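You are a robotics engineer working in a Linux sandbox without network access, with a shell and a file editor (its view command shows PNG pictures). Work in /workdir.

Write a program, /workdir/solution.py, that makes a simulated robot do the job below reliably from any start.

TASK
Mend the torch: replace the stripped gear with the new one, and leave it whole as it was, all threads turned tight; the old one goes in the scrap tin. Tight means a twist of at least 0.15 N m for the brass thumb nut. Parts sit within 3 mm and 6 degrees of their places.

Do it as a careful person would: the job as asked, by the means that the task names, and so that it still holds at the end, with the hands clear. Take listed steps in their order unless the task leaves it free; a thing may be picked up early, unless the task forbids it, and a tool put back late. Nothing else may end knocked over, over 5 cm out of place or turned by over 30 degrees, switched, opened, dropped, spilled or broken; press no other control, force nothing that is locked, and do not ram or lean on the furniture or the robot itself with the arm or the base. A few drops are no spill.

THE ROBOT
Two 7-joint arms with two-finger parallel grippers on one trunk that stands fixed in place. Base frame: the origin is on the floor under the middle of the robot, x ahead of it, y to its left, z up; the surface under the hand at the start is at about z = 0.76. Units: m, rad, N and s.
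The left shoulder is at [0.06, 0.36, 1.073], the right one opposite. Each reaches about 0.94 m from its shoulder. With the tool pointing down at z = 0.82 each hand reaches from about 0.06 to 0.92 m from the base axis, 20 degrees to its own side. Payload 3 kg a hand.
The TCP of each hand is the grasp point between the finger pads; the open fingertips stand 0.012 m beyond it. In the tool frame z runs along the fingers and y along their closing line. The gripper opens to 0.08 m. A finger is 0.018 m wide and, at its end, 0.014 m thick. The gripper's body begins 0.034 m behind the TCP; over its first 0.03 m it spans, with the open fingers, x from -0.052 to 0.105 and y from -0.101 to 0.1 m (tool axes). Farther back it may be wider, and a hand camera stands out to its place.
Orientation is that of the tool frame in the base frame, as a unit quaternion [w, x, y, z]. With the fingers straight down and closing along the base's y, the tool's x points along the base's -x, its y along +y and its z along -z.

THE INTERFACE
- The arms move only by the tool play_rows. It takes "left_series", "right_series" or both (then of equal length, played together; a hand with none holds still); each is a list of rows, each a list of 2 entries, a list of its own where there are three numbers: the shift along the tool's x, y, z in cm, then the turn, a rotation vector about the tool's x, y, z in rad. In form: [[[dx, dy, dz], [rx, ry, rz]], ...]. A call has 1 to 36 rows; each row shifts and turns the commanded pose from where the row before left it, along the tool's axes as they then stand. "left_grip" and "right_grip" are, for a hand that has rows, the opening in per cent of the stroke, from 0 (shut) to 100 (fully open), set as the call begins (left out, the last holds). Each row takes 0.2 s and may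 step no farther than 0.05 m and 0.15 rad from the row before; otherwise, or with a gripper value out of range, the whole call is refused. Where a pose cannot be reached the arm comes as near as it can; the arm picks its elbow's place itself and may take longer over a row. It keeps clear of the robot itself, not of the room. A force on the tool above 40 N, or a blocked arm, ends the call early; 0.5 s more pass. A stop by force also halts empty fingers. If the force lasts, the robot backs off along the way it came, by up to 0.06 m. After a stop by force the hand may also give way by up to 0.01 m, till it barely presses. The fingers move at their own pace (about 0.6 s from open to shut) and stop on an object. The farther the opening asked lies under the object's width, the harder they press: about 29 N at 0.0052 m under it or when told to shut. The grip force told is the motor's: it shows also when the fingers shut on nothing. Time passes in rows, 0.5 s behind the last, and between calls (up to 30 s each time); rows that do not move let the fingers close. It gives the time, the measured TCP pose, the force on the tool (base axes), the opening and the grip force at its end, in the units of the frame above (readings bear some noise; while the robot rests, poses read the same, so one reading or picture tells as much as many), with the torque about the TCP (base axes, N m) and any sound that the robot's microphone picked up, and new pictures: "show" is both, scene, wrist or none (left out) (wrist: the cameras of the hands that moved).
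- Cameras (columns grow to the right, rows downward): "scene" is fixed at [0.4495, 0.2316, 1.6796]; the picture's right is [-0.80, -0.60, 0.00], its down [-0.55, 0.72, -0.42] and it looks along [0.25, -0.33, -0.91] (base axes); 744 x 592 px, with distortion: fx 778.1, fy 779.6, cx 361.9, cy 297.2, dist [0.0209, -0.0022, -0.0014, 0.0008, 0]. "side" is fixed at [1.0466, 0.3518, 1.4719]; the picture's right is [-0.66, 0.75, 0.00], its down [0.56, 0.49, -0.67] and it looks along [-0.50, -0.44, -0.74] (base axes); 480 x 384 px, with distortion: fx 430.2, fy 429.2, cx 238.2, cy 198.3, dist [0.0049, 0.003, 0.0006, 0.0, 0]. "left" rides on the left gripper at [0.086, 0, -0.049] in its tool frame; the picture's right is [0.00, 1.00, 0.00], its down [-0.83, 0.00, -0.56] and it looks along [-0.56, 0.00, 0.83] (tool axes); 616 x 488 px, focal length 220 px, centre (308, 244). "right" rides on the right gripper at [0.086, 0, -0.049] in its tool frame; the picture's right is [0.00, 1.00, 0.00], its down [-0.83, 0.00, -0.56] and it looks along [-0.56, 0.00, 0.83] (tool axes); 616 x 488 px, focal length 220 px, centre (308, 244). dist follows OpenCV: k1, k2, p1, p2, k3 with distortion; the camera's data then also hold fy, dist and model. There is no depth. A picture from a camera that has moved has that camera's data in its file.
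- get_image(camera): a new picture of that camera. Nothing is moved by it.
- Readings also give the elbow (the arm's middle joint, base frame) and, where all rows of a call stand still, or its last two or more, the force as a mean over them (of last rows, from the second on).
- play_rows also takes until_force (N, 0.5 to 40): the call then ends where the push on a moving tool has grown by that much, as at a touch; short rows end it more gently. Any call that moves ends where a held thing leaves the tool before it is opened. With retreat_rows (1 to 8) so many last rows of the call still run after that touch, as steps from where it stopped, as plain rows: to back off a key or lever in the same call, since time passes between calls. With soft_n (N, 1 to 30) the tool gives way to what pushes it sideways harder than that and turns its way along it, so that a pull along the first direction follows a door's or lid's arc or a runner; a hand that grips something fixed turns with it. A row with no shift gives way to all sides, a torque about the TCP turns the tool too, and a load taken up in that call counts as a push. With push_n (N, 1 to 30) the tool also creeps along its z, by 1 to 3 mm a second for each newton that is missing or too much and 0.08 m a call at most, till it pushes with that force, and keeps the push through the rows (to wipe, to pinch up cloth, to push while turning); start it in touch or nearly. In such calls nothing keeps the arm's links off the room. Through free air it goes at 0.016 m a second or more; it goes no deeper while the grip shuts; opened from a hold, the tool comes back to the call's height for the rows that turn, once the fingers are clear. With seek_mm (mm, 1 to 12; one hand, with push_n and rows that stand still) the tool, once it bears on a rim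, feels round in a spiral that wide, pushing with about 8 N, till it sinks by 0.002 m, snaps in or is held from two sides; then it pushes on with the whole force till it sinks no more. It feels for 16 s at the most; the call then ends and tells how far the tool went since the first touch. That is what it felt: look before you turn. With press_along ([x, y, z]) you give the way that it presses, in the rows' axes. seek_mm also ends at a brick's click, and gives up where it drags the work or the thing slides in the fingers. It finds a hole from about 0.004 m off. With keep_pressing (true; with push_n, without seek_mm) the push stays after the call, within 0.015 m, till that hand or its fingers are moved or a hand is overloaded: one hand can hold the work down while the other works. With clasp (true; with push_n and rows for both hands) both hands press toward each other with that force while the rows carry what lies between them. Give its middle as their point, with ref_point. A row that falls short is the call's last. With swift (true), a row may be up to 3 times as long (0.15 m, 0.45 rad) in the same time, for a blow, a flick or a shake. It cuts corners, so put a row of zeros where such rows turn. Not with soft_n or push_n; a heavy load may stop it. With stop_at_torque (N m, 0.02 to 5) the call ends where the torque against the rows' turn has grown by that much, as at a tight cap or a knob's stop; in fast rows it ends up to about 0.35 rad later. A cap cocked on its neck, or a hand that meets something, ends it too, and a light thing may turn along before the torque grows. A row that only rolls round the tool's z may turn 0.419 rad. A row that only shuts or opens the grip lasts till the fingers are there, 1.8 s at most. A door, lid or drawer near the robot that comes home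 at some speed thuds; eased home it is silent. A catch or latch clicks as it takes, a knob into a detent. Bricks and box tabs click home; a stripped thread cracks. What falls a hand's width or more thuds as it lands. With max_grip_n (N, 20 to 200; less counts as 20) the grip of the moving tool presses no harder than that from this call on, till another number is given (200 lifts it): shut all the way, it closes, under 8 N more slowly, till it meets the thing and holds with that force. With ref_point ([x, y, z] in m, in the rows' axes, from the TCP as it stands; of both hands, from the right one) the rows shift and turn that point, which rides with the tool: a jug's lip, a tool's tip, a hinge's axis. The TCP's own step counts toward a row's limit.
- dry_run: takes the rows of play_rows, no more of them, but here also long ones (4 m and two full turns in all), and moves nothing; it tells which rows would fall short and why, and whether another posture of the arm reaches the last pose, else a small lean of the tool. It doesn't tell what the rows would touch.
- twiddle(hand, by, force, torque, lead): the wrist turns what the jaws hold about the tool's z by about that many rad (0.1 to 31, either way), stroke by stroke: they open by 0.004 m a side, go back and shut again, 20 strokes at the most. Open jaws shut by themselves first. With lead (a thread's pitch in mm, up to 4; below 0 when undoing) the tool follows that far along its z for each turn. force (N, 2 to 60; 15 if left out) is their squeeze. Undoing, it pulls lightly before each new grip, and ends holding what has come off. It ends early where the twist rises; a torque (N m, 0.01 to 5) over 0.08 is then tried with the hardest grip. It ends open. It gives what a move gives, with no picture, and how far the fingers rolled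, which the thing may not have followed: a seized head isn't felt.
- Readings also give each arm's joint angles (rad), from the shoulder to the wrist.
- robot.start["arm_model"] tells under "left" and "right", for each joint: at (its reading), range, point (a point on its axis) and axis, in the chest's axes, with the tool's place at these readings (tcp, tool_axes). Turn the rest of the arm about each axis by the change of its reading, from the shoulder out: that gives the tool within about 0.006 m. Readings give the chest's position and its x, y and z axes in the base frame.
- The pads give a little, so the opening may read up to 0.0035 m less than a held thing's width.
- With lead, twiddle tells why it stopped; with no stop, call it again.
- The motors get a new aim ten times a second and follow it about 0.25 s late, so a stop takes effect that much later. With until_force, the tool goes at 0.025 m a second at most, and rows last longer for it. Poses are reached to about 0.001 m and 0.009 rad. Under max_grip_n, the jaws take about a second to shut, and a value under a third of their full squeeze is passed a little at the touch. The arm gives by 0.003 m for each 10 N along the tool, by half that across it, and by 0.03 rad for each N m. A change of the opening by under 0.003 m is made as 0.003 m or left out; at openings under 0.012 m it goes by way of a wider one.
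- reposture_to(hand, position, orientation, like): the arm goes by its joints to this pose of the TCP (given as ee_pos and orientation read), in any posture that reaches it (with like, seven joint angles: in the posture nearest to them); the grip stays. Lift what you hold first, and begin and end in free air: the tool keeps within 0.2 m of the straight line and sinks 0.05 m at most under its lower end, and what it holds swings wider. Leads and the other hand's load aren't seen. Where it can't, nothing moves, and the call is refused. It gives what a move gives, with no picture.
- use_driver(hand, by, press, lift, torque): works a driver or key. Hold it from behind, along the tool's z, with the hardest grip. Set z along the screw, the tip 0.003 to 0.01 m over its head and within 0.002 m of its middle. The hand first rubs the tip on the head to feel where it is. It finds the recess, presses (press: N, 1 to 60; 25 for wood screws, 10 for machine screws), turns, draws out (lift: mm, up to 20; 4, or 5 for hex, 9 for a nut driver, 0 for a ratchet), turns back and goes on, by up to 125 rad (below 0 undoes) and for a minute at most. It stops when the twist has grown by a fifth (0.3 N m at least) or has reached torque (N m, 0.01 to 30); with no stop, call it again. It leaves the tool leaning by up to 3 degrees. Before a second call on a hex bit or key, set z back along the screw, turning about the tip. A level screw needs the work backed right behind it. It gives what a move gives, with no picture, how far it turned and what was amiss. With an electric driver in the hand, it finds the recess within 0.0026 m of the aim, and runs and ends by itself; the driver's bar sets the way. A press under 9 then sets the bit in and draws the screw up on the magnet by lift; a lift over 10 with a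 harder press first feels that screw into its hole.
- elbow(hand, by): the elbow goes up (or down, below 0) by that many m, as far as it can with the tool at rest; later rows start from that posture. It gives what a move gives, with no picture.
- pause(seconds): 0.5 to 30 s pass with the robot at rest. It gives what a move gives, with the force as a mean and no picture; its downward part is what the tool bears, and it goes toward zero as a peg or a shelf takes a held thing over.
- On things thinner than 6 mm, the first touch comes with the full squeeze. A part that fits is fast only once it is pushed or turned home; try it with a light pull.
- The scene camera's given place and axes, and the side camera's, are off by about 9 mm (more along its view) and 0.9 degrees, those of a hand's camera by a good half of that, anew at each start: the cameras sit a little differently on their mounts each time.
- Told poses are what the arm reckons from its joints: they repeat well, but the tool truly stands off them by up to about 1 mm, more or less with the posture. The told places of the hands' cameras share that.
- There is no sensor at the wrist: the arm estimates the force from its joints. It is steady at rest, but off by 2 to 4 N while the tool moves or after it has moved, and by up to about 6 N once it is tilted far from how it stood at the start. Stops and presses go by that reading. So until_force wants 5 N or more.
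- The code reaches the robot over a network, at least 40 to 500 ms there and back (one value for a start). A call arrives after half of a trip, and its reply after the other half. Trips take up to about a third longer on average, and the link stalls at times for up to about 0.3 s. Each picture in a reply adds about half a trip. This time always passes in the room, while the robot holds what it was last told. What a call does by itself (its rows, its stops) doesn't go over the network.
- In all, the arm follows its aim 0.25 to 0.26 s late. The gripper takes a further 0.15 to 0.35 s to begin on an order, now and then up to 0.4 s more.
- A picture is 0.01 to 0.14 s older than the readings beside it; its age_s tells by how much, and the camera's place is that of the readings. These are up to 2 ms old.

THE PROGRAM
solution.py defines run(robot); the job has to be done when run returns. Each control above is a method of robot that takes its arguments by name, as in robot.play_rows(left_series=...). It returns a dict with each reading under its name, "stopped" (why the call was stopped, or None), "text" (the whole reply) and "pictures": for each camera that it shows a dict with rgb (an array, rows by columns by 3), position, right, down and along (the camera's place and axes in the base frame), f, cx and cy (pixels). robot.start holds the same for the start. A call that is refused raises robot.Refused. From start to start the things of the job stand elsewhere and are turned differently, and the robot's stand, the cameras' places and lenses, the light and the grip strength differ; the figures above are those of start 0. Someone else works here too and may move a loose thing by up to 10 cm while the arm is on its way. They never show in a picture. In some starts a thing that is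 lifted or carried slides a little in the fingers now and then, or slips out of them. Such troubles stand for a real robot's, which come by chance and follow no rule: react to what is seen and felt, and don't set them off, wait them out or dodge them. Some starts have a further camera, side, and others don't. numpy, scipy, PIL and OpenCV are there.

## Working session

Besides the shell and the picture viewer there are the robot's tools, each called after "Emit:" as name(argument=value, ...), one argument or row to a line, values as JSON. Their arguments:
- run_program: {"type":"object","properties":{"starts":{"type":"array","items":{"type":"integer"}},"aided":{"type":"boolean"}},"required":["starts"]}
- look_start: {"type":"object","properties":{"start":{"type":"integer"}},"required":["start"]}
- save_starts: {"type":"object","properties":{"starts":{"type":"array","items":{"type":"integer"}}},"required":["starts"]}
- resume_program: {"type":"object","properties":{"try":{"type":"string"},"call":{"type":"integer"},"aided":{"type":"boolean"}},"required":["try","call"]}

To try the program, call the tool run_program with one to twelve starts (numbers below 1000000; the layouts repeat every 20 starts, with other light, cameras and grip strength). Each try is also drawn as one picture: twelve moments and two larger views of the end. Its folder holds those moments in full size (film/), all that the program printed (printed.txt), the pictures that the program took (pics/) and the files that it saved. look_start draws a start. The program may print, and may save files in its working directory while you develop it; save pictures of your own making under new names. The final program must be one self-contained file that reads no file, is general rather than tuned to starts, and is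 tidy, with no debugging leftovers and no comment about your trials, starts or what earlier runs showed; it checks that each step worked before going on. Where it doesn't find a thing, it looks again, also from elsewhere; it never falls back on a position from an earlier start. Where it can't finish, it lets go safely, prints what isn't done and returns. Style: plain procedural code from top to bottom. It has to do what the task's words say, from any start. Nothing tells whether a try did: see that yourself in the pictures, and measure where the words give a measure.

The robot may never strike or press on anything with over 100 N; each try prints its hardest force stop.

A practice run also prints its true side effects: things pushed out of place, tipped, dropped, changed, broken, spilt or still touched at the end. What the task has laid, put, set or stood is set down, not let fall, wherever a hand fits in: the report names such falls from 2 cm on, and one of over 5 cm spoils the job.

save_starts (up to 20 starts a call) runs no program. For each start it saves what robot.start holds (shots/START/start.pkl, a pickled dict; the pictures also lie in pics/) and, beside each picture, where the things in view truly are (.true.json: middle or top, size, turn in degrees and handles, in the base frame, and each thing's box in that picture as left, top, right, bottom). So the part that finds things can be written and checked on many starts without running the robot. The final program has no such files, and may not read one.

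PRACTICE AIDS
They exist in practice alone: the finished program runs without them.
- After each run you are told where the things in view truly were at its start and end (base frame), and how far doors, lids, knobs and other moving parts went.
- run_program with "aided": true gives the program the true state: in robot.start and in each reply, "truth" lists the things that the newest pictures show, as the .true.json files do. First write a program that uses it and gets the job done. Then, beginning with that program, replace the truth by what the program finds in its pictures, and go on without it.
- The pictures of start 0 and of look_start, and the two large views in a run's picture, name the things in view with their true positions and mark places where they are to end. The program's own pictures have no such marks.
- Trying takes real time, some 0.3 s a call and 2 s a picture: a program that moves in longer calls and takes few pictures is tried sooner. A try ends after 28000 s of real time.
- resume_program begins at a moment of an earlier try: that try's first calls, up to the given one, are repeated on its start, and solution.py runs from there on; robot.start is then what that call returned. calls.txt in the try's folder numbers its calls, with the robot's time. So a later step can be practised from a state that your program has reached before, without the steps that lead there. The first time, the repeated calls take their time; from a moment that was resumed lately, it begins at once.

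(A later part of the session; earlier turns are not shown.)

```bash
cd /workdir; cat src/d_find.py src/e_plan.py
```

```text
# ---------------------------------------------------------------- calibration and search

def finger_edges(opening):
    """Points on the edges of both fingers in the tool frame, with the direction and colour step of each."""
    points, ways, steps = [], [], []
    for *ends, sign, count in FINGER_EDGES:
        start, end = np.reshape(ends, (2, 3)) * MM + [0, opening / 2, 0]
        for side in (-1, 1):
            points.append(np.linspace(start, end, count + 2)[1:-1] * [1, side, 1])
            ways.append(np.tile(unit(end - start) * [1, side, 1], (count, 1)))
            steps.append(np.tile(np.array([90.0, 20, 12]) * -side * sign, (count, 1)))
    return np.vstack(points), np.vstack(ways), np.vstack(steps)


def likely_lenses(views):
    """Of many places where the camera might sit on the hand, those that put the fingers on the strongest edges."""
    shifts = (np.array(list(np.ndindex(25, 25, 17))) - [12, 12, 8]) * [0.0015, 0.0015, 0.003] @ LENS[:3, :3].T
    score = 0
    for view in views:
        points, ways, steps = finger_edges(view["opening"])
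        spots, aside = pixels(LENS, points - shifts[:, None]), 2.5 * across(LENS, points, ways)[1]
        brightness = cv2.GaussianBlur(view["image"][..., 0], (0, 0), 1.2)
        change = sample(brightness, spots + aside) - sample(brightness, spots - aside)
        score += np.clip(np.where(steps[:, 0], change * np.sign(steps[:, 0]), abs(change) / 2), -40, 40).sum(1)
    return [frame(*shifts[index]) @ LENS for index in np.argsort(-score)[:12]]


def calibrate(hand, views):
    """Finds how the camera really sits on the hand from where the fingers show. Gives the share of edges found."""
    def settle(lens):
        for reach in (5, 3, 3, 2, 2):
            sightings = []
            for view in views:
                points, ways, steps = finger_edges(view["opening"])
                spots, normals = across(lens, points, ways)
                offsets, clarity = find_edges(view["image"], spots, normals, steps, reach)
                sightings.append((np.eye(4), points, spots + normals * offsets[:, None], normals, clarity))
            seen, share = adjust(inv(lens), inv(LENS), [0.01] * 3 + [0.012] * 3, sightings, reach / 4)
            lens = inv(seen)
        return lens, share

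    mount[hand], share = max(map(settle, likely_lenses(views)), key=lambda result: result[1])
    return share


CELL = 0.004
GRID = np.stack(np.meshgrid(np.arange(0.4, 1.15, CELL), np.arange(-0.7, 0.8, CELL), indexing="ij"), axis=-1)


def from_above(views, height, hidden_by):
    """A picture of the plane at a height over the table, made up of the nearest views, and which cells it shows."""
    points = np.dstack([GRID, np.full(GRID.shape[:2], TABLE + height)])
    picture, nearest = np.zeros(points.shape, np.float32), np.full(GRID.shape[:2], 0.6)
    for view in views:
        camera = camera_of(view)
        spots, rays = pixels(camera, points), points - camera[:3, 3]
        length = np.linalg.norm(rays, axis=2)
        seen = (abs(spots - CENTRE) < CENTRE).all(2) & (length < nearest)
        seen[seen] = cast(scenery(view, hidden_by)[0], camera[:3, 3], rays[seen])[1] > 1
        picture[seen] = sample(cv2.GaussianBlur(view["rgb"], (0, 0), 1), spots)[seen]
        nearest[seen] = length[seen]
    return picture, nearest < 0.6


def border(before, after):
    """The longest straight border from one kind of cell to the other down the rows: its row at each column."""
    before, after = (cv2.erode(np.uint8(kind), np.ones((3, 1))) > 0 for kind in (before, after))
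    rows, columns = np.nonzero(before[:-6] & after[6:])
    best, line = 40, None
    for slope in np.linspace(-0.3, 0.3, 121):
        offset = rows - slope * columns + 200
        votes = np.convolve(np.bincount(np.int32(offset + 0.5), minlength=3), np.ones(3), "same")
        if votes.max() > best:
            on_line = abs(offset - votes.argmax()) < 3
            best, line = votes.max(), np.polyfit(columns[on_line], rows[on_line] + 3, 1)
    return None if line is None else np.polyval(line, np.arange(before.shape[1]))


def find_furniture(views):
    """Finds the table's near left corner and the leaflet that stands behind the work."""
    picture, seen = from_above(views, 0, {})
    brightness = picture.sum(2) + 1
    redness, yellowness = np.moveaxis(-np.diff(picture, axis=2), 2, 0) / brightness
    wood = seen & (redness > 0.14) & (yellowness < 0.24)
    pale = seen & (redness < 0.125) & (yellowness < 0.14) & (brightness > 150)
    (x0, y0), ys = GRID[0, 0], GRID[0, :, 1]
    front, end, foot = border(pale, wood), border(wood.T, pale.T), border(wood, pale)
    if front is not None:
        left = ys[-1] if end is None else y0 + CELL * end[int(np.clip(front.mean() + 20, 0, len(end) - 1))]
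        where["table"] = frame(x0 + CELL * np.interp(left, ys, front), left, TABLE, np.arctan(front[0] - front[1]))
    if foot is not None:
        seeds = [frame(x0 + CELL * row, y, TABLE, np.arctan(foot[0] - foot[1])) for row, y in zip(foot[::12], ys[::12])]
        fits = [fit(views, ["leaflet"], seed, [0.01, 0.05, MM, MM, 0.02, 0.03], (16, 8, 4)) for seed in seeds]
        pose, share = max(fits, key=lambda result: result[1])
        if share > 0.5:
            where["leaflet"] = pose


# How to search for a thing: the colour, height and width of its main patch, and how many turns of 30 degrees to try.
LOOKS = {"body": ("yellow", 0.04, 0.06, 12), "cover": ("yellow", 0.035, 0.06, 12), "tin": ("tin", 0.012, 0.06, 6),
         "bridge": ("blue", 0.004, 0.035, 6), "new gear": ("orange", 0.008, 0.028, 0),
         "old gear": ("umber", 0.006, 0.036, 0), "head nut": ("yellow", 0.012, 0.02, 0),
         "tail nut": ("yellow", 0.012, 0.02, 0)}


def resting(name):
    """How far a thing on the table may be from a fair guess, in shift and turn."""
    return [0.03, 0.03, 0.0015, 0.006, 0.006, 0.5] if LOOKS[name][3] else [0.03, 0.03, 0.0001, 0.002, 0.002, 0.001]


def in_sight(view, name, pose, others):
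    """The part of a thing that would show in a view, neither cut off nor hidden by the hand or by other things."""
    camera = camera_of(view)
    eye = camera[:3, 3]
    points = np.vstack([outline(solid, eye, 0.01)[0] for solid in placed(pose, SOLIDS[name])])
    clear = cast(scenery(view, others)[0], eye, points - eye)[1] > 1
    return np.mean(clear & (abs(pixels(camera, points) - CENTRE) < CENTRE).all(1))


def search(views, names):
    """Looks for things that move as one anywhere on the table. Gives the first one's pose and the share found."""
    colour, height, width, turns = LOOKS[names[0]]
    others = {name: pose for name, pose in where.items() if name not in (*names, "table")}
    picture, seen = from_above(views, height, others)
    x, y, _ = np.moveaxis(carry(inv(where["table"]), np.dstack([GRID, 0 * seen])), 2, 0)
    seen = np.float32(seen & (x > 0.004) & (x < 0.36) & (y < -0.004))
    tint = picture @ OPPONENT.T @ unit(OPPONENT @ np.subtract(COLOURS[colour], COLOURS["wood"]))
    middle, around = (cv2.blur(tint * seen, (size, size)) / (cv2.blur(seen, (size, size)) + 0.1)
                      for size in (int(width / CELL), int(3 * width / CELL)))
    contrast = (middle - around) * seen
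    best = np.eye(4), 0.0
    for _ in range(8):
        if contrast.max() < 5 or best[1] > 0.8:
            break
        spot = GRID[np.unravel_index(contrast.argmax(), contrast.shape)]
        contrast[np.linalg.norm(GRID - spot, axis=2) < width] = 0
        seed = frame(*spot, TABLE)
        view = max(views, key=lambda view: in_sight(view, names[0], seed, others) / distance(camera_of(view), seed))
        for yaw in np.arange(max(turns, 1)) * np.pi / 6:
            pose, _ = fit([view], names, seed @ frame(yaw=yaw), resting(names[0]), (20, 12, 6) if turns else (6, 4))
            pose, share = fit([view], names, level(pose), resting(names[0]), (4, 2))
            share *= min(in_sight(view, names[0], pose, others) / 0.6, 1)
            best = max(best, (pose, share), key=lambda result: result[1])
    return best


# ---------------------------------------------------------------- room and reach

DOWN = np.diag([-1.0, 1, -1, 1])
SIDE = {"left": 1, "right": -1}
AMPLE, SCANT, HOVER = 0.01, 0.003, 0.05
SHAPES = {name: np.array([solid[2] for solid in solids]) for name, solids in SOLIDS.items()}
HAND = np.array([solid[2] for solid in finger_solids(0.032) + [
    box(None, -52, 35, -102, 102, -130, -34), box(None, 30, 106, -30, 30, -110, -34),
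    box(None, -58, 58, -58, 58, -330, -130)]])

# Where each part sits in the torch.
SEATS = {"body": frame(), "old gear": frame(PIN * MM, 0, 0.012), "new gear": frame(PIN * MM, 0, 0.012),
         "bridge": frame(DOWELS * MM, 0, 0.031), "cover": frame(0, 0, 0.012), "crank": frame(AXLE * MM, 0, 0.012),
         "head nut": frame(STUDS[0] * MM, 0, 0.051), "tail nut": frame(STUDS[1] * MM, 0, 0.051)}
NUTS = ("head nut", "tail nut")
ROUND = NUTS + ("old gear", "new gear")

# How each part is gripped, in mm: the TCP's x and z in the part, the opening to come with, the opening once shut.
GRIPS = {"head nut": (0, 17.5, 32, 23.5), "tail nut": (0, 17.5, 32, 23.5), "old gear": (0, 22, 24, 12.3),
         "new gear": (0, 22, 24, 12.3), "bridge": (0, 21, 19, 10.5), "cover": (-4, 54.5, 28, 13.5),
         "crank": (0, 69, 32, 19.2)}
LEANS = (0, 0.3, -0.3, -0.5, -0.7)
TURNS = np.arange(24) * np.pi / 12
SWING = 1.65

torch = [name for name in SEATS if name != "new gear"]


def with_riders(name):
    return ["cover", "crank"] if name == "cover" else [name]


def group(name):
    """The things that now move as one with the named thing, the leading one first."""
    return list(torch) if name in torch else with_riders(name)


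def detach(names):
    torch[:] = [name for name in torch if name not in names]


def relocate(names, pose):
    change = pose @ inv(where[names[0]])
    for name in names:
        where[name] = change @ where[name]


def bulk(names):
    return np.concatenate([where[name] @ SHAPES[name] for name in names])


def obstacles(ignored=()):
    names = [name for name in where if name not in (*ignored, "table")]
    return bulk(names) if names else frame(z=-10)[None]


def gap(ones, others):
    """A lower bound on the distance between two sets of boxes; below 0 where they may overlap."""
    def apart(ones, others):
        half = np.linalg.norm(ones[:, :3, :3], axis=1)
        local = abs(inv(ones)[:, None, :3] @ others[None])
        return ((local[..., 3] - 1 - local[..., :3].sum(3)) * half[:, None]).max(2)

    return np.maximum(apart(ones, others), apart(others, ones).T).min()


def shoulder(hand):
    return np.array([0.06, 0.36 * SIDE[hand], 1.073])


def middle_heading(hand, pose):
    x, y, _ = pose[:3, 3] - shoulder(hand)
    return np.arctan2(y, x) - 0.8 * SIDE[hand]


def heading(hand, pose):
    """The hand's yaw, counted on from the middle of its wrist's range."""
    middle = middle_heading(hand, pose)
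    return middle + wrap(yaw_of(pose @ DOWN) - middle)


def spare_reach(hand, pose):
    wrist, axis = carry(pose, [0, 0, -0.2104]) - shoulder(hand), pose[:3, 2]
    wrist -= 0.088 * unit(wrist - (wrist @ axis) * axis)
    return min(0.714 - np.linalg.norm(wrist), 0.1 * (2.85 - abs(heading(hand, pose) - middle_heading(hand, pose))))


def room(hand, pose, blocks):
    """How far a pose of the hand is from touching something or from being out of reach."""
    spare = spare_reach(hand, pose)
    return spare if spare < -0.02 else min(spare, gap(pose @ HAND, blocks))


def grip_on(name, pose, turn=0.0, lean=0.0):
    """The hand's pose for gripping a part that stands at pose."""
    x, z = np.array(GRIPS[name][:2]) * MM
    tips = frame(*carry(pose, [x, 0, z - 0.012 + 0.006 * abs(lean)]), yaw_of(pose) + turn)
    return tips @ twist(turn=(0, -lean, 0)) @ frame(z=0.012) @ DOWN


def best_grip(hand, name, pose, lean=0.0, either_way=False, ignored=()):
    """The room that the best grip on a loose part at pose leaves, and the hand's turn against the part for it."""
    blocks = obstacles([*with_riders(name), *ignored])
    turns = TURNS if name in ROUND else TURNS[::12] if either_way else TURNS[:1]

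    def merit(turn):
        grip = grip_on(name, pose, turn, lean)
        spare = min(room(hand, grip, blocks), room(hand, raised(grip, HOVER), blocks), 2 * AMPLE)
        return spare - 0.0002 * abs(heading(hand, grip) + 0.8 * SIDE[hand]), turn

    return max(map(merit, turns))


def on_table(shapes):
    """How far the boxes stay from the table's front edge and left end, and before the line of the leaflet's foot."""
    local = inv(where["table"]) @ shapes
    low, high = (local[:, :2, 3] + side * abs(local[:, :2, :3]).sum(2) for side in (-1, 1))
    depth = (inv(where["table"]) @ where["leaflet"])[0, 3] if "leaflet" in where else 0.25
    return min(low[:, 0].min(), -high[:, 1].max(), depth + 0.01 - high[:, 0].max())


def work_poses(body):
    """Poses that the left hand has to take at a torch that lies at body."""
    poses = [grip_on(name, body @ SEATS[name]) for name in ("new gear", "bridge", "cover")]
    poses += [grip_on("crank", body @ SEATS["crank"], turn) for turn in np.linspace(0, SWING, 5)]
    return poses + [grip_on(nut, body @ SEATS[nut], yaw - yaw_of(body)) for nut in NUTS for yaw in (-1.1, 0, 1.1)]


def best_torch_place():
    """The nearest place for the torch that gives the left hand room and reach for the work."""
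    blocks, shapes = obstacles(torch + ["new gear"]), bulk(["body"])

    def merit(shift):
        moved = frame(*shift) @ shapes
        rooms = np.minimum([room("left", pose, blocks) for pose in work_poses(frame(*shift) @ where["body"])], 0.014)
        worst = min(rooms[:8].min(), rooms[9::3].min(), gap(moved, blocks), on_table(moved) + 0.025)
        return worst + 0.3 * rooms.mean() - 0.05 * np.hypot(*shift) - 0.002 * shift.any()

    shifts = [np.array(cell) * 0.007 - 0.042 for cell in np.ndindex(13, 13)]
    return frame(*max((shift.round(4) for shift in shifts if np.hypot(*shift) < 0.046), key=merit)) @ where["body"]


def shortfall(spare):
    """The detour that it is worth to get ample room instead."""
    return 6000 * (AMPLE - spare) ** 2


def free_spot(hand, name, near, turn=0.0, lean=0.0, kept_free=()):
    """A place on the table where a hand with this grip can set a part down and the left hand take it upright.
    Gives the room there and the part's pose."""
    blocks = obstacles(with_riders(name))
    taken = np.concatenate([blocks, *kept_free])
    shapes = inv(where[name]) @ bulk(with_riders(name))
    spots = [carry(where["table"], [x, y, 0]) for x in np.arange(0.03, 0.28, 0.015) for y in np.arange(-0.03, -0.9, -0.02)]

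    def detour(spot):
        stretch = np.linalg.norm((spot - shoulder("left"))[:2])
        return np.linalg.norm(spot[:2] - near[:2, 3]) + 0.7 * max(stretch - 0.7, 0)

    checks = [lambda pose: min(spare_reach(hand, grip_on(name, pose, turn, lean)), on_table(pose @ shapes) - 0.01),
              lambda pose: gap(pose @ shapes, taken) - 0.005,
              lambda pose: room(hand, grip_on(name, pose, turn, lean), blocks),
              lambda pose: AMPLE if (hand, turn, lean) == ("left", 0, 0) else best_grip("left", name, pose)[0]]
    least, best = np.inf, None
    for spot in sorted(spots, key=detour):
        for yaw in TURNS[::2]:
            pose, spare = frame(*spot, yaw), AMPLE
            cost = detour(spot) + 0.02 * abs(wrap(yaw - yaw_of(where[name])))
            for check in checks:
                if cost + shortfall(spare) < least:
                    spare = min(spare, check(pose))
            if cost + shortfall(spare) < least:
                least, best = cost + shortfall(spare), (spare, pose)
    return best
```

```bash
cd /workdir; cat src/f_move.py src/g_handle.py src/i_run.py; cat dbg.py lg.sh
```

```text
# ---------------------------------------------------------------- moving and looking

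STILL = [[0, 0, 0], [0, 0, 0]]
# Ways round an obstacle: how much higher, how much nearer to the robot, and what parts of the turn are made halfway.
DETOURS = sorted(product(np.arange(0, 0.2, 0.012), (0, 0.04, 0.08, 0.16), ([0.5], [0], [1], [0, 1])),
                 key=lambda way: way[0] + way[1])
RESTS = {hand: frame(0.45, 0.45 * side, 1.03) @ DOWN for hand, side in SIDE.items()}

state = {}
tool = {}
held = {"left": {}, "right": {}}
lens_offsets = {"left": [], "right": []}


class Stuck(Exception):
    pass


def set_tool(hand, pose):
    tool[hand] = pose
    where.update({name: pose @ offset for name, offset in held[hand].items()})


def note(reply):
    state["reply"] = reply
    for hand in SIDE:
        w, x, y, z = reply[hand + "_orientation"]
        set_tool(hand, twist(reply[hand + "_ee_pos"], Rotation.from_quat([x, y, z, w]).as_rotvec()))


def width(hand):
    return state["reply"][hand + "_grip_width"]


def play(hand, rows, opening=None, **options):
    """Plays rows for one hand and tells why they were stopped, or None."""
    if opening is not None:
        options[hand + "_grip"] = opening / 0.08 * 100
    for first in range(0, len(rows), 36):
        note(state["robot"].play_rows(**{hand + "_series": rows[first:first + 36]}, **options))
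        if state["reply"]["stopped"]:
            break
    return state["reply"]["stopped"]


def set_fingers(hand, opening, **options):
    play(hand, [STILL], opening, **options)


def look(hand):
    play(hand, [STILL], show="wrist")
    picture = state["reply"]["pictures"][hand]
    axes = np.transpose([picture[axis] for axis in ("right", "down", "along")])
    camera = twist(picture["position"], Rotation.from_matrix(axes).as_rotvec())
    lens_offsets[hand].append(untwist(inv(tool[hand] @ LENS) @ camera))
    set_tool(hand, camera @ inv(LENS @ twist(*np.mean(lens_offsets[hand], axis=0).reshape(2, 3))))
    return make_view(hand, picture["rgb"], tool[hand], width(hand))


def between(hand, start, end, step):
    """Poses along the straight way from start to end, without start, turning within the wrist's range."""
    start, end = (np.r_[pose[:3, 3], heading(hand, pose), untwist(inv(level(pose @ DOWN)) @ pose @ DOWN)[3:]]
                  for pose in (start, end))
    count = int(max(np.linalg.norm((end - start)[:3]) / step, np.linalg.norm((end - start)[3:]) / 0.13)) + 1
    return [frame(*way[:4]) @ twist(turn=way[4:]) @ DOWN for way in np.linspace(start, end, count + 1)[1:]]


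def route(hand, corners, step):
    return corners[:1] + [pose for leg in zip(corners, corners[1:]) for pose in between(hand, *leg, step)]


def move(hand, *targets, step=0.02, **options):
    poses = route(hand, [tool[hand], *targets], step)
    changes = [untwist(inv(one) @ other) for one, other in zip(poses, poses[1:])]
    return play(hand, [[list(change[:3] * 100), list(change[3:])] for change in changes], **options)


def feel(hand, target):
    """Moves slowly until the hand is there, or has touched something twice."""
    if move(hand, target, step=0.004, until_force=7) and distance(tool[hand], target) > 0.004:
        move(hand, target, step=0.004, until_force=7)


def roll(hand, angle, rate=0.4, rise=0.0, **options):
    """Turns the hand about its own axis, counterclockwise as seen from above, after drawing it back by rise."""
    count = int(abs(angle) / rate) + 1
    back = [[[0, 0, -100 * rise], [0, 0, 0]]] if rise else []
    return play(hand, back + [[[0, 0, 0], [0, 0, -angle / count]]] * count, **options)


def travel(hand, target, **options):
    """Goes up, over and down to target, as low as leaves the hand and its load clear. The other hand makes way."""
    other = "right" if hand == "left" else "left"
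    if target is not RESTS[hand] and distance(tool[other], RESTS[other]) > 0.03:
        travel(other, RESTS[other])
    blocks = obstacles(held[hand])
    moving = np.concatenate([HAND] + [offset @ SHAPES[name] for name, offset in held[hand].items()])
    best = -np.inf, None
    for rise, back, parts in DETOURS:
        top = max(tool[hand][2, 3], target[2, 3]) + rise
        first, last = (raised(pose, top - pose[2, 3]) for pose in (tool[hand], target))
        straight = np.array(route(hand, [first, last], 0.02))
        middles = straight[np.int32(np.multiply(parts, len(straight) - 1))]
        middles[:, :3, 3] = (first + last)[:3, 3] / 2 - [back, 0, 0]
        way = [first, *middles, last]
        clearance = min(min(gap(pose @ moving, blocks), spare_reach(hand, pose) + 0.012)
                        for pose in route(hand, way, 0.02))
        best = max(best, (clearance - 0.02 * (rise + back), way), key=lambda option: option[0])
        if best[0] > 0.007:
            break
    return move(hand, *best[1], target, step=0.02 if held[hand] else 0.03, **options)


# ---------------------------------------------------------------- finding, taking and setting down

SURE = 0.6


def overlook(hand, y, ahead=0.0, **options):
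    """A picture from high over the table's front edge."""
    edge = carry(where["table"], [0, y - where["table"][1, 3], 0])[0] if "table" in where else 0.5
    travel(hand, frame(edge + ahead, y, 1.0) @ DOWN, **options)
    return look(hand)


def survey():
    """Calibrates the hands' cameras and finds the table, the leaflet, the torch, the tin and the new gear."""
    where.update({name: frame(z=-10) @ SEATS[name] for name in torch})
    find_furniture([overlook("left", 0.3)])
    for ahead, aside in ((0.01, 0), (0.05, 0.06), (-0.04, -0.06)):
        views, calibrated = [], True
        for hand, ys in (("right", (-0.3, -0.16, -0.02)), ("left", (0.06, 0.22, 0.38))):
            views += [overlook(hand, y + aside, ahead, opening=opening) for y, opening in zip(ys, (0.075, 0.05, 0.03))]
            calibrated &= calibrate(hand, views[-3:]) > 0.75
        find_furniture(views)
        missing = ["body", "tin", "new gear"]
        for name in list(missing) if "table" in where else []:
            pose, share = search(views, group(name))
            if share > SURE:
                where.setdefault(name, pose)
                relocate(group(name), pose)
                missing.remove(name)
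        if calibrated and not missing and "leaflet" in where:
            return
    if missing or not calibrated:
        raise Stuck("not seen: " + ", ".join(missing or ["the fingers"]))


def find(hand, name):
    """Sees where a thing on the table now is, from elsewhere if need be. Tells whether it was where it was thought."""
    names = group(name)
    before = where[names[0]]
    views = [look(hand)]
    pose, share = fit(views, names, level(before), resting(names[0]), (24, 12, 6, 3, 2))
    stayed = share > SURE and distance(pose, level(before)) < 0.012
    if share <= SURE:
        pose, share = search(views, names)
    for aside, ahead in ((0, 0.03), (0.1, 0), (-0.1, 0), (0.22, 0), (-0.22, 0), (0, 0.07)):
        if share <= SURE:
            pose, share = search([overlook(hand, before[1, 3] + aside, ahead)], names)
    if share <= SURE:
        raise Stuck(f"the {names[0]} is nowhere to be seen")
    if name == "bridge" and name not in torch and abs(wrap(yaw_of(pose) - yaw_of(before))) > np.pi / 2:
        pose = pose @ frame(yaw=np.pi)
    relocate(names, pose)
    return stayed


def shut_on(hand, name):
    """Shuts the fingers and tells whether they have stopped on the part."""
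    set_fingers(hand, 0, max_grip_n=20 if "gear" in name else 36)
    return abs(width(hand) - GRIPS[name][3] * MM) < 0.0025


def release(hand, name):
    set_fingers(hand, GRIPS[name][2] * MM)
    held[hand] = {}
    move(hand, raised(tool[hand], HOVER), step=0.012)


def grasp(hand, name, turn=0.0, lean=0.0):
    """Comes over a part, looks at it once more and grips it. Tells whether that worked."""
    travel(hand, raised(grip_on(name, where[name], turn, lean), HOVER), opening=GRIPS[name][2] * MM)
    if not find(hand, name):
        return False
    grip = grip_on(name, where[name], turn, lean)
    move(hand, raised(grip, 0.03), step=0.008)
    feel(hand, grip)
    if distance(tool[hand], grip) < 0.003 and shut_on(hand, name):
        return True
    release(hand, name)
    return False


def hold(hand, names):
    held[hand] = {name: inv(tool[hand]) @ where[name] for name in names}


def still_held(hand, view):
    """Sees how the load sits in the fingers. If it has slipped out, finds it again and tells False."""
    names = list(held[hand])
    name = names[0]
    if view["opening"] < 0.6 * GRIPS[name][3] * MM:
        held[hand] = {}
        relocate(names, level(where[name]))
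        set_fingers(hand, GRIPS[name][2] * MM)
        find(hand, name)
        return False
    slack = [0.0001, 0.0001, 0.002, 0.002, 0.01, 0.001] if name in ROUND else [0.002, 0.001, 0.002, 0.01, 0.05, 0.02]
    pose, share = fit([view], [name], where[name], slack)
    if share > SURE:
        relocate(names, pose)
        hold(hand, names)
    return True


def lift(hand, name):
    """Lifts the gripped part straight off the table or out of the torch. Tells whether it has come along."""
    names = with_riders(name)
    height = STATIONS[name][0][0] * MM if name in torch else 0.02
    detach(names)
    hold(hand, names)
    move(hand, raised(tool[hand], height), step=0.005)
    return still_held(hand, look(hand))


def set_down(hand, name, goal):
    """Carries the load to goal and sets it down. Tells whether it stayed in the fingers till then."""
    travel(hand, raised(goal @ inv(held[hand][name]), 0.03))
    if not still_held(hand, look(hand)):
        return False
    feel(hand, raised(goal @ inv(held[hand][name]), -0.002))
    if (where[name] - goal)[2, 3] > 0.012:
        raise Stuck(f"something is in the way of the {name}")
    release(hand, name)
    return True


def park(name, near, kept_free=()):
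    spare, spot = free_spot("left", name, near, kept_free=kept_free)
    if spare < -0.005:
        raise Stuck(f"there is no room on the table for the {name}")
    set_down("left", name, spot)


def ways_to_grip(name):
    """Ways to grip a loose part as (room, turn, hand, lean), the plainest first."""
    ways = [(*best_grip(hand, name, where[name], lean, True), hand, lean) for hand in SIDE for lean in LEANS]
    return sorted(ways, key=lambda way: 0.005 * abs(way[3]) + 0.001 * (way[2] == "right") - min(way[0], 0.005))


def bring_near(name, near, kept_free=()):
    """Moves a loose part, with either hand, to where the left hand can take it upright."""
    for spare, turn, hand, lean in ways_to_grip(name):
        if spare > 0:
            spare, spot = free_spot(hand, name, near, turn, lean, kept_free)
            if spare > SCANT:
                return grasp(hand, name, turn, lean) and lift(hand, name) and set_down(hand, name, spot)
    raise Stuck(f"the {name} lies where no hand can get at it")


def pick(name):
    """Takes a part into the left hand, upright and the way round in which it goes into the torch."""
    for _ in range(8):
        if name in held["left"]:
            return
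        spare, turn = (AMPLE, 0) if name in torch else best_grip("left", name, where[name])
        where[name] = where[name] @ frame(yaw=turn)
        if spare < SCANT:
            bring_near(name, where[name])
        elif grasp("left", name):
            lift("left", name)
    raise Stuck(f"the {name} could not be picked up")


# ---------------------------------------------------------------- the job

def room_needed(name):
    """The space that the hand will need at the torch and at the other parts while this one lies on the table."""
    poses = work_poses(where["body"])[:2]
    for part in {"new gear", "bridge"} - {name, *torch}:
        poses.append(grip_on(part, where[part], best_grip("left", part, where[part])[1]))
    return [pose @ HAND for pose in poses]


def later_spots():
    """The space that the cover, the bridge and the old gear will take up on the table."""
    now, parts = dict(where), list(torch)
    for nut in NUTS:
        relocate([nut], frame(z=-10))
    for name, near in (("cover", "body"), ("bridge", "body"), ("old gear", "tin")):
        relocate(with_riders(name), free_spot("left", name, where[near], kept_free=room_needed(name))[1])
        torch.remove(name)
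    taken = bulk(["cover", "crank", "bridge", "old gear"])
    where.update(now)
    torch[:] = parts
    return taken


def take_nuts_off():
    taken = later_spots()
    for nut in NUTS:
        if unscrew(nut):
            park(nut, where[nut], [taken])


def take_out(name):
    pick(name)
    park(name, where["body"], room_needed(name))


def let_go():
    """Sets down whatever is still held and takes the hands clear."""
    for hand in SIDE:
        for name in list(held[hand])[:1]:
            with suppress(Stuck):
                set_down(hand, name, free_spot(hand, name, where[name])[1])
        held[hand] = {}
        set_fingers(hand, min(max(width(hand) + 0.008, 0.019), 0.08))
        travel(hand, RESTS[hand])


def run(robot):
    state["robot"] = robot
    note(robot.start)
    try:
        survey()
        home = where["body"]
        make_room()
        swing_crank(SWING)
        take_nuts_off()
        take_out("cover")
        take_out("bridge")
        scrapped = take_old_gear_out()
        mount_part("new gear")
        mount_part("bridge")
        mount_part("cover")
        screw_on("head nut")
        screw_on("tail nut")
        swing_crank(0)
        if not scrapped:
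            scrap_old_gear()
        slide_torch(home, 0.025)
        print("Done.")
    except (Stuck, robot.Refused) as trouble:
        print("Not done:", trouble)
    let_go()

# ================= dev only
import pickle as _pk, time as _time, sys as _sys, base64 as _b64
np.set_printoptions(precision=1,suppress=True,linewidth=220)
_D={'calls':0,'fits':[],'depth':0,'t0':_time.time(),'log':open('log.txt','w'),'truth':None,'quiet':0}
def _log(*a):
    print('  '*_D['depth']+' '.join(str(x) for x in a),file=_D['log'],flush=True)
def _pp(T): return f"({T[0,3]*1e3:.1f} {T[1,3]*1e3:.1f} {T[2,3]*1e3:.1f} y{np.degrees(yaw_of(T)):.1f})"
def _short(x):
    if isinstance(x,np.ndarray): return _pp(x) if x.shape==(4,4) else (str(x*1e3) if x.size<8 else 'arr')
    if isinstance(x,(float,np.floating)): return '%.4f'%x
    if isinstance(x,dict): return 'view'
    if isinstance(x,(list,tuple)): return '['+', '.join(_short(y) for y in x[:5])+']'
    return str(x)
_play=play
def play(hand,rows,opening=None,**o):
    _D['calls']+=(len(rows)+35)//36; s=_play(hand,rows,opening,**o); r=state['reply']
    if r.get('truth'): _D['truth']=r['truth']
    if not o.get('show') or s:
        _log(f"#{_D['calls']} [{r['clock']:.0f}] {hand[0]} n={len(rows)} {'' if opening is None else opening} {o or ''} {_pp(tool[hand]@DOWN)} F={r[hand+'_ft_force']} Tz={r[hand+'_ft_torque'][2]} w={r[hand+'_grip_width']} g={r[hand+'_grasp_force']}",'STOP: '+str(s) if s else '',[l for l in r['text'].split('\n') if 'sound' in l or 'short' in l] or '')
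    return s
_look=look
def look(hand):
    v=_look(hand); v['call']=_D['calls']; v['truth']=state['reply'].get('truth')
    _nt=[o for o in v['truth'] or [] if 'thumb' in o['name']]; _bd=[o for o in v['truth'] or [] if 'torch body' in o['name']]
    if _D.get('nutlog') and _bd: _log('nuts',[(round((o['yaw']-_bd[0]['yaw'])%360),round(o['centre'][2]*1e3)) for o in _nt],'body',_bd[0]['yaw'])
    for n in list(held[hand])[:1]: _log(f"look@{v['call']} held {n}",_err(n,where[n],v['truth']),f"w={v['opening']}")
    return v
_TN={'body':'torch body','cover':'torch cover','old gear':'stripped gear','new gear':'new gear','bridge':'bridge','tin':'scrap tin','head nut':'thumb nut','tail nut':'thumb nut'}
def _err(name,pose,tr):
    c=[o for o in tr or [] if name in _TN and _TN[name] in o['name'] and o.get('centre') and o.get('foot_top_z')]
    if not c: return ''
    p=carry(pose,[-.027 if name=='body' else 0,0,0]); o=min(c,key=lambda o:np.hypot(*(p[:2]-o['centre'][:2])))
    e=np.r_[p[:2]-o['centre'][:2],p[2]-o['foot_top_z'][0]]*1e3
    return f"err {e} {'' if name in ROUND else round(np.degrees(wrap(yaw_of(pose)-np.radians(o['yaw']))),1)} tilt {o.get('tilt')}"
_fit=fit
def fit(views,names,guess,slack,*a):
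    pose,share=_fit(views,names,guess,slack,*a)
    if not _D['quiet']:
        _log(f"fit@{views[-1]['call']} {names[0]} q={share:.2f} {_pp(pose)} d={untwist(inv(guess)@pose)*1e3}",_err(names[0],pose,views[-1]['truth']))
        _D['fits'].append(dict(views=[{k:v[k] for k in ('hand','tool','opening','call','truth')} for v in views],names=list(names),guess=guess,slack=slack,a=a,where=dict(where),mount=dict(mount),pose=pose,share=share))
    return pose,share
def _wrap(name,quiet=0,ck=0):
    f=globals()[name]
    def g(*a,**k):
        t=_time.time(); _log('>',name,*map(_short,a)); _D['depth']+=1; _D['quiet']+=quiet
        try: r=f(*a,**k)
        finally: _D['depth']-=1; _D['quiet']-=quiet
        if r is not None or ck: _log('<',name,_short(r),'%.0fs'%(_time.time()-t))
        if ck and _D['depth']==0:
            _D.setdefault('res',[]).append(r); _pk.dump(_D['fits'],open('fits.pkl','wb'))
            _pk.dump(dict(where=where,torch=torch,held=held,mount=mount,lens_offsets=lens_offsets,calls=_D['calls'],res=_D['res'],state={k:v for k,v in state.items() if k not in('robot','reply')}),open(f"ck{len(_D['res'])}.pkl",'wb'))
            _log(f"ck{len(_D['res'])} {name} {a[0] if a and isinstance(a[0],str) else ''} call {_D['calls']} t={state['reply']['clock']:.0f} real={_time.time()-_D['t0']:.0f}")
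            if len(_D['res'])==_STOP: raise SystemExit
        return r
    def h(*a,**k):
        if ck and _D['depth']==0 and _D.get('skip'): return _D['skip'].pop(0)
        return g(*a,**k)
    globals()[name]=h
for _n in ('search','find_furniture','calibrate'): _wrap(_n,quiet=1)
for _n in _STEPS: _wrap(_n,ck=1)
for _n in ('find','grasp','lift','set_down','park','bring_near','pick','unscrew','insert','tighten','comes_off','free_spot','best_torch_place','drags_torch','put_in_tin'): 
    if _n in globals(): _wrap(_n)
_dt=drags_torch
def drags_torch(*a,**k):
    _D['nutlog']=1
    try: return _dt(*a,**k)
    finally: _D['nutlog']=0
_run=run
def run(robot):
    if _CK:
        c=_pk.loads(_b64.b64decode(_CK)); where.update(c['where']); torch[:]=c['torch']; held.update(c['held']); mount.update(c['mount']); lens_offsets.update(c['lens_offsets']); state.update(c['state'])
        _D['calls']=c['calls']; _D['res']=list(c['res']); _D['skip']=list(c['res'])
    try: _run(robot)
    except SystemExit: pass
    finally: _pk.dump(_D['fits'],open('fits.pkl','wb'))
# lg.sh run from-pattern to-pattern
sed -n "/$2/,/$3/p" runs/$1/log.txt | grep -v "tin_goal" | sed "s/stopped in row//; s/(left hand)://; s/the force on the tool changed.*/TOUCH/; s/{'until_force': 7}/uf/; s/ tilt 0//; s/^ *//; s/ Tz=[-0-9.]*//; s/ g=[0-9.]*//; s/  */ /g; s/{'max_grip_n': \([0-9]*\)}/g\1/" | grep -v "^[<>] find" | cut -c1-${4:-150}
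```

```bash
cd /workdir; ls runs | tail -15; grep -n "drags_torch\|^ck\|Not done" runs/016_start36/log.txt | head -40; bash lg.sh 016_start36 "> drags_torch head nut -0.05" "Not done" 130 | grep -v "^#" | head -120
```

```text
015_start2
015_start20
015_start8
016_start21
016_start25
016_start26
016_start30
016_start31
016_start32
016_start35
016_start36
016_start37
016_start38
016_start39
016_start40
25:ck1 survey  call 17 t=49 real=87
59:ck2 make_room  call 31 t=96 real=130
79:ck3 swing_crank  call 43 t=131 real=167
97:    > drags_torch head nut 0.2000 0.6000
116:    < drags_torch False 78s
202:    > drags_torch tail nut 0.2000 0.6000
221:    < drags_torch False 68s
298:ck4 take_nuts_off  call 204 t=491 real=770
327:ck5 take_out cover call 216 t=521 real=808
356:ck6 take_out bridge call 228 t=548 real=833
385:ck7 take_old_gear_out  call 240 t=578 real=862
428:ck8 mount_part new gear call 260 t=617 real=903
471:ck9 mount_part bridge call 280 t=656 real=941
518:ck10 mount_part cover call 302 t=703 real=1008
603:    > drags_torch head nut -0.0500 9
667:    < drags_torch True 197s
673:    > drags_torch head nut -0.0600 0.9000
695:    < drags_torch True 74s
> drags_torch head nut -0.0500 9
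nuts [(97, 818), (229, 767)] body -104.0
fit@368 head nut q=0.61 (786.9 181.8 812.3 y71.9) d=[ 0.1 -0.4 -0. -0.5 -1. 46.3] err [-0.1 -0.2 1.3] 
nuts [(91, 818), (229, 767)] body -104.0
fit@370 head nut q=0.58 (786.6 182.0 812.4 y72.0) d=[ 0.1 0.3 0.1 2.5 0.3 50.2] err [-0.4 -0. 1.4] 
nuts [(86, 818), (229, 767)] body -104.0
fit@372 head nut q=0.61 (786.4 181.9 812.2 y72.0) d=[-0.1 0.1 -0.1 2. 0. 50. ] err [-0.6 -0.1 1.2] 
nuts [(80, 818), (229, 767)] body -104.0
fit@374 head nut q=0.56 (786.5 181.9 812.2 y71.9) d=[ 0. -0.1 -0.1 1. 1.1 48.7] err [-0.5 -0.1 1.2] 
nuts [(75, 818), (229, 767)] body -104.0
fit@376 head nut q=0.62 (786.7 182.2 812.3 y71.9) d=[ 0.3 -0.1 0.1 1.7 0.6 50.2] err [-0.3 0.2 1.3] 
nuts [(69, 818), (229, 767)] body -104.0
fit@378 head nut q=0.58 (786.5 182.0 812.0 y72.0) d=[-0.3 0.1 -0.3 1.5 0.4 52.2] err [-0.5 -0. 1. ] 
nuts [(63, 818), (229, 767)] body -104.0
fit@380 head nut q=0.73 (786.5 182.1 812.1 y72.0) d=[ 0.1 0.1 0.1 -1.1 -0.4 50.7] err [-0.5 0.1 1.1] 
nuts [(58, 818), (229, 767)] body -104.0
fit@382 head nut q=0.71 (786.6 182.3 811.8 y72.0) d=[ 0.2 0. -0.2 -1.6 -1.2 49.8] err [-0.4 0.3 0.8] 
nuts [(51, 818), (229, 767)] body -104.0
fit@384 head nut q=0.72 (786.7 182.3 811.9 y72.1) d=[-0. -0.1 0. -4.2 -2.8 51.8] err [-0.3 0.3 0.9] 
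nuts [(46, 818), (229, 767)] body -104.0
fit@386 head nut q=0.76 (786.5 182.1 811.8 y72.2) d=[-0.2 0.1 -0.1 -3.6 -1. 50.3] err [-0.5 0.1 0.8] 
nuts [(40, 818), (229, 767)] body -104.0
fit@388 head nut q=0.77 (786.8 181.9 811.9 y72.1) d=[-0.1 -0.4 0.1 -2.8 -0.7 49.3] err [-0.2 -0.1 0.9] 
nuts [(35, 818), (229, 767)] body -104.0
fit@390 head nut q=0.80 (786.5 182.2 811.9 y72.0) d=[ 0.2 0.4 0. -1.9 0. 48.4] err [-0.5 0.2 0.9] 
nuts [(29, 818), (229, 767)] body -104.0
fit@392 head nut q=0.79 (786.6 182.2 811.9 y72.0) d=[ 0.1 -0.1 -0.1 -1.5 -0.2 49.9] err [-0.4 0.2 0.9] 
nuts [(23, 818), (229, 767)] body -104.0
fit@394 head nut q=0.80 (786.4 182.5 811.8 y71.9) d=[ 0.1 0.3 -0. -1. 3.5 48.7] err [-0.6 0.5 0.8] 
nuts [(17, 818), (229, 767)] body -104.0
fit@396 head nut q=0.77 (786.5 182.5 811.9 y71.9) d=[ 0.1 -0.1 0.1 1.3 2.2 48.8] err [-0.5 0.5 0.9] 
nuts [(12, 818), (229, 767)] body -104.0
fit@398 head nut q=0.76 (786.3 182.4 812.3 y71.9) d=[-0.2 0.2 0.4 2.8 0.6 50. ] err [-0.7 0.4 1.3] 
nuts [(6, 818), (229, 767)] body -104.0
fit@400 head nut q=0.77 (786.4 182.4 812.2 y71.9) d=[-0. -0.1 -0.1 1.1 0.8 49.9] err [-0.6 0.4 1.2] 
nuts [(0, 818), (229, 767)] body -104.0
fit@402 head nut q=0.79 (786.3 182.4 812.0 y71.9) d=[-0. 0.1 -0.2 1.7 0.3 50.8] err [-0.7 0.4 1. ] 
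nuts [(355, 818), (229, 767)] body -104.0
fit@404 head nut q=0.81 (786.4 182.6 812.0 y71.8) d=[ 0.3 -0.1 -0. 0.5 0.1 48.7] err [0.4 0.6 1. ] 
nuts [(350, 818), (230, 767)] body -105.0
fit@406 head nut q=0.79 (786.0 182.4 812.1 y71.2) d=[-0.4 0.3 0.1 0.3 -2.6 38.5] err [0. 0.4 1.1] 
nuts [(350, 818), (235, 767)] body -110.0
fit@408 head nut q=0.80 (786.1 182.7 811.7 y66.4) d=[ 0.4 0.1 -0.5 0.4 2.8 -32.7] err [0.1 0.7 0.7] 
< drags_torch True 197s
fit@411 body q=0.66 (765.9 126.0 760.6 y-109.8) d=[ 0.7 0.2 0.3 -3.9 2.9 3.1] err [ 0.1 -0.6 0.6] 0.2
> drags_torch head nut -0.0600 0.9000
nuts [(350, 818), (235, 767)] body -110.0
fit@415 head nut q=0.62 (787.8 181.5 812.0 y72.1) d=[ 0.3 -1.8 0.4 -1.3 1.2 45.1] err [-0.2 -0.5 1. ] 
nuts [(350, 818), (235, 767)] body -110.0
fit@417 head nut q=0.67 (787.8 181.6 812.0 y72.1) d=[ 0.1 0. 0. -3.7 1.3 50.1] err [-0.2 -0.4 1. ] 
nuts [(346, 818), (235, 767)] body -110.0
fit@419 head nut q=0.59 (787.9 181.6 811.7 y72.1) d=[ 0. -0.1 -0.3 1.1 -0.9 49.2] err [-0.1 -0.4 0.7] 
nuts [(341, 818), (235, 767)] body -110.0
fit@421 head nut q=0.59 (788.0 181.9 811.7 y72.0) d=[ 0.3 -0. -0. 4.9 -0.8 48.8] err [ 0. -0.1 0.7] 
nuts [(336, 818), (235, 767)] body -110.0
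fit@423 head nut q=0.61 (788.4 181.8 811.9 y71.7) d=[ 0.1 -0.3 0.2 2.1 -0.1 45.4] err [ 0.4 -0.2 0.9] 
nuts [(333, 818), (236, 767)] body -111.0
fit@425 head nut q=0.67 (789.2 181.9 811.7 y71.1) d=[ 0.4 -0.7 -0.2 -0.2 0.2 39.4] err [ 0.2 -0.1 0.7] 
nuts [(331, 818), (240, 767)] body -115.0
fit@427 head nut q=0.71 (789.1 181.6 811.7 y66.6) d=[ -0.4 -0.1 0. -0.5 0.3 -28.4] err [ 0.1 -0.4 0.7] 
< drags_torch True 74s
fit@430 body q=0.08 (761.8 125.5 761.0 y-115.2) d=[ 2.8 -0.3 0.3 -0.4 0.8 6.4] err [ -3.7 -55. 1. ] 105.8
```

```bash
cd /workdir; sed -n '690,720p' runs/016_start36/log.txt | cut -c1-220; grep -n "drags_torch\|^ck\|Not done" runs/016_start31/log.txt | tail -14; tail -22 runs/016_start31/log.txt | cut -c1-220
```

```text
      nuts [(333, 818), (236, 767)] body -111.0
      fit@425 head nut q=0.67 (789.2 181.9 811.7 y71.1) d=[ 0.4 -0.7 -0.2 -0.2  0.2 39.4] err [ 0.2 -0.1  0.7]  tilt 0
      #426 [959] l n=4  {'push_n': 18} (789.0 181.6 825.4 y32.8) F=[-2.9, 1.9, 17.3] Tz=0.44 w=0.0232 g=37.8  
      nuts [(331, 818), (240, 767)] body -115.0
      fit@427 head nut q=0.71 (789.1 181.6 811.7 y66.6) d=[ -0.4  -0.1   0.   -0.5   0.3 -28.4] err [ 0.1 -0.4  0.7]  tilt 0
    < drags_torch True 74s
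    #428 [963] l n=1 0.032  (789.3 181.6 825.3 y32.8) F=[-1.2, 0.9, 0.7] Tz=0.05 w=0.0323 g=0.0  
    #429 [966] l n=11   (786.3 181.9 823.7 y167.9) F=[-1.0, 0.3, 4.0] Tz=-0.11 w=0.0323 g=0.2  
    fit@430 body q=0.08 (761.8 125.5 761.0 y-115.2) d=[ 2.8 -0.3  0.3 -0.4  0.8  6.4] err [ -3.7 -55.    1. ] 105.8 tilt 0
    #431 [970] l n=2   (788.8 182.8 828.8 y168.5) F=[-1.8, 1.1, 0.9] Tz=-0.04 w=0.0323 g=0.1  
    #432 [971] l n=1 0 {'max_grip_n': 36} (788.7 182.8 828.6 y168.9) F=[-1.7, 1.3, -0.3] Tz=-0.03 w=0.0 g=27.8  
#433 [973] l n=1 0.019  (788.6 182.9 828.4 y168.9) F=[-1.4, 1.6, -0.2] Tz=-0.01 w=0.019 g=0.1  
#434 [981] l n=34   (449.5 450.1 1029.1 y-0.2) F=[-1.6, 1.0, 0.5] Tz=0.12 w=0.019 g=0.0  
#435 [982] r n=1 0.0316  (449.8 -450.3 1028.9 y-0.1) F=[-1.0, 0.7, 1.1] Tz=0.08 w=0.0315 g=0.0  
#436 [984] r n=4   (450.0 -450.2 1029.8 y-0.1) F=[-1.2, 0.7, 0.5] Tz=0.07 w=0.0315 g=0.0  
496:ck5 take_out cover call 376 t=564 real=860
525:ck6 take_out bridge call 388 t=585 real=879
554:ck7 take_old_gear_out  call 400 t=607 real=903
597:ck8 mount_part new gear call 420 t=637 real=937
640:ck9 mount_part bridge call 440 t=663 real=965
687:ck10 mount_part cover call 462 t=699 real=1017
772:    > drags_torch head nut -0.0500 9
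839:    < drags_torch True 146s
845:    > drags_torch head nut -0.0600 0.9000
873:    < drags_torch False 71s
879:    > drags_torch head nut 0.0760 0.2760
886:    < drags_torch True 15s
891:ck11 screw_on head nut call 604 t=918 real=1442
976:    > drags_torch tail nut -0.0500 9
      #751 [1135] l n=4   (666.7 51.7 829.5 y178.6) F=[-2.4, 0.2, 1.2] Tz=0.29 w=0.0235 g=28.4  
      nuts [(249, 818), (344, 818)] body -124.0
      fit@752 tail nut q=0.15 (664.3 52.1 812.1 y50.7) d=[  -1.2    3.4    0.7   -0.1   -1.1 -104.3] err [2.3 1.1 1.1]  tilt 0
      #753 [1137] l n=4   (666.6 51.9 829.8 y172.8) F=[-1.0, -0.1, -0.6] Tz=0.24 w=0.024 g=29.2  
      nuts [(250, 818), (344, 818)] body -125.0
      fit@754 tail nut q=0.16 (663.4 52.3 812.1 y50.0) d=[  -1.5    4.3    0.6    0.2   -2.2 -116.1] err [2.4 0.3 1.1]  tilt 0
      #755 [1140] l n=4   (666.7 51.8 829.8 y166.8) F=[-0.5, 0.1, -1.8] Tz=0.26 w=0.0241 g=28.8  
      nuts [(250, 818), (343, 818)] body -125.0
      fit@756 tail nut q=0.17 (662.5 52.8 812.4 y50.8) d=[  -1.6    5.2    0.9   -1.    -1.2 -102.5] err [ 2.5 -0.2  1.4]  tilt 0
      #757 [1142] l n=4   (666.4 51.4 829.8 y161.1) F=[0.8, -0.7, -1.1] Tz=0.17 w=0.0241 g=28.8  
      nuts [(249, 818), (343, 818)] body -125.0
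      fit@758 tail nut q=0.08 (669.2 49.1 810.6 y52.2) d=[ -1.   -2.3  -0.8  -0.5   0.9 -78. ] err [10.2 -3.9 -0.4]  tilt 0
      #759 [1144] l n=1 0.032  (666.4 51.5 829.8 y160.7) F=[0.4, -0.4, -1.1] Tz=0.11 w=0.0321 g=0.0  
      #760 [1147] l n=13   (666.9 51.3 840.2 y59.5) F=[-0.3, -0.7, -0.3] Tz=0.04 w=0.0321 g=0.0  
      nuts [(250, 818), (344, 818)] body -126.0
      fit@761 body q=0.08 (651.4 130.6 761.2 y-77.3) d=[-0.8 -0.4 -0.  -0.6 -0.6 17.1] err [-75.5  17.    1.6] 48.7 tilt 0
      #762 [1150] l n=3   (668.1 50.6 836.9 y59.0) F=[-4.3, 2.3, 13.5] Tz=0.02 w=0.033 g=2.9  
      #763 [1151] l n=1 0 {'max_grip_n': 36} (668.9 50.0 837.1 y59.1) F=[-3.1, 1.0, 13.0] Tz=0.09 w=0.0 g=22.5  
#764 [1152] l n=1 0.019  (668.7 50.1 837.1 y59.1) F=[-1.4, 0.5, -1.0] Tz=0.0 w=0.019 g=0.1  
#765 [1158] l n=24   (449.5 449.7 1024.6 y0.2) F=[-0.1, -0.3, -0.4] Tz=-0.02 w=0.019 g=0.0  
#766 [1159] r n=1 0.0379  (451.0 -450.2 1029.9 y0.2) F=[-0.6, -2.0, 0.3] Tz=0.09 w=0.0381 g=0.1  
#767 [1160] r n=4   (450.0 -449.8 1029.9 y0.2) F=[-0.8, -2.1, 0.6] Tz=0.07 w=0.0381 g=0.1  
```

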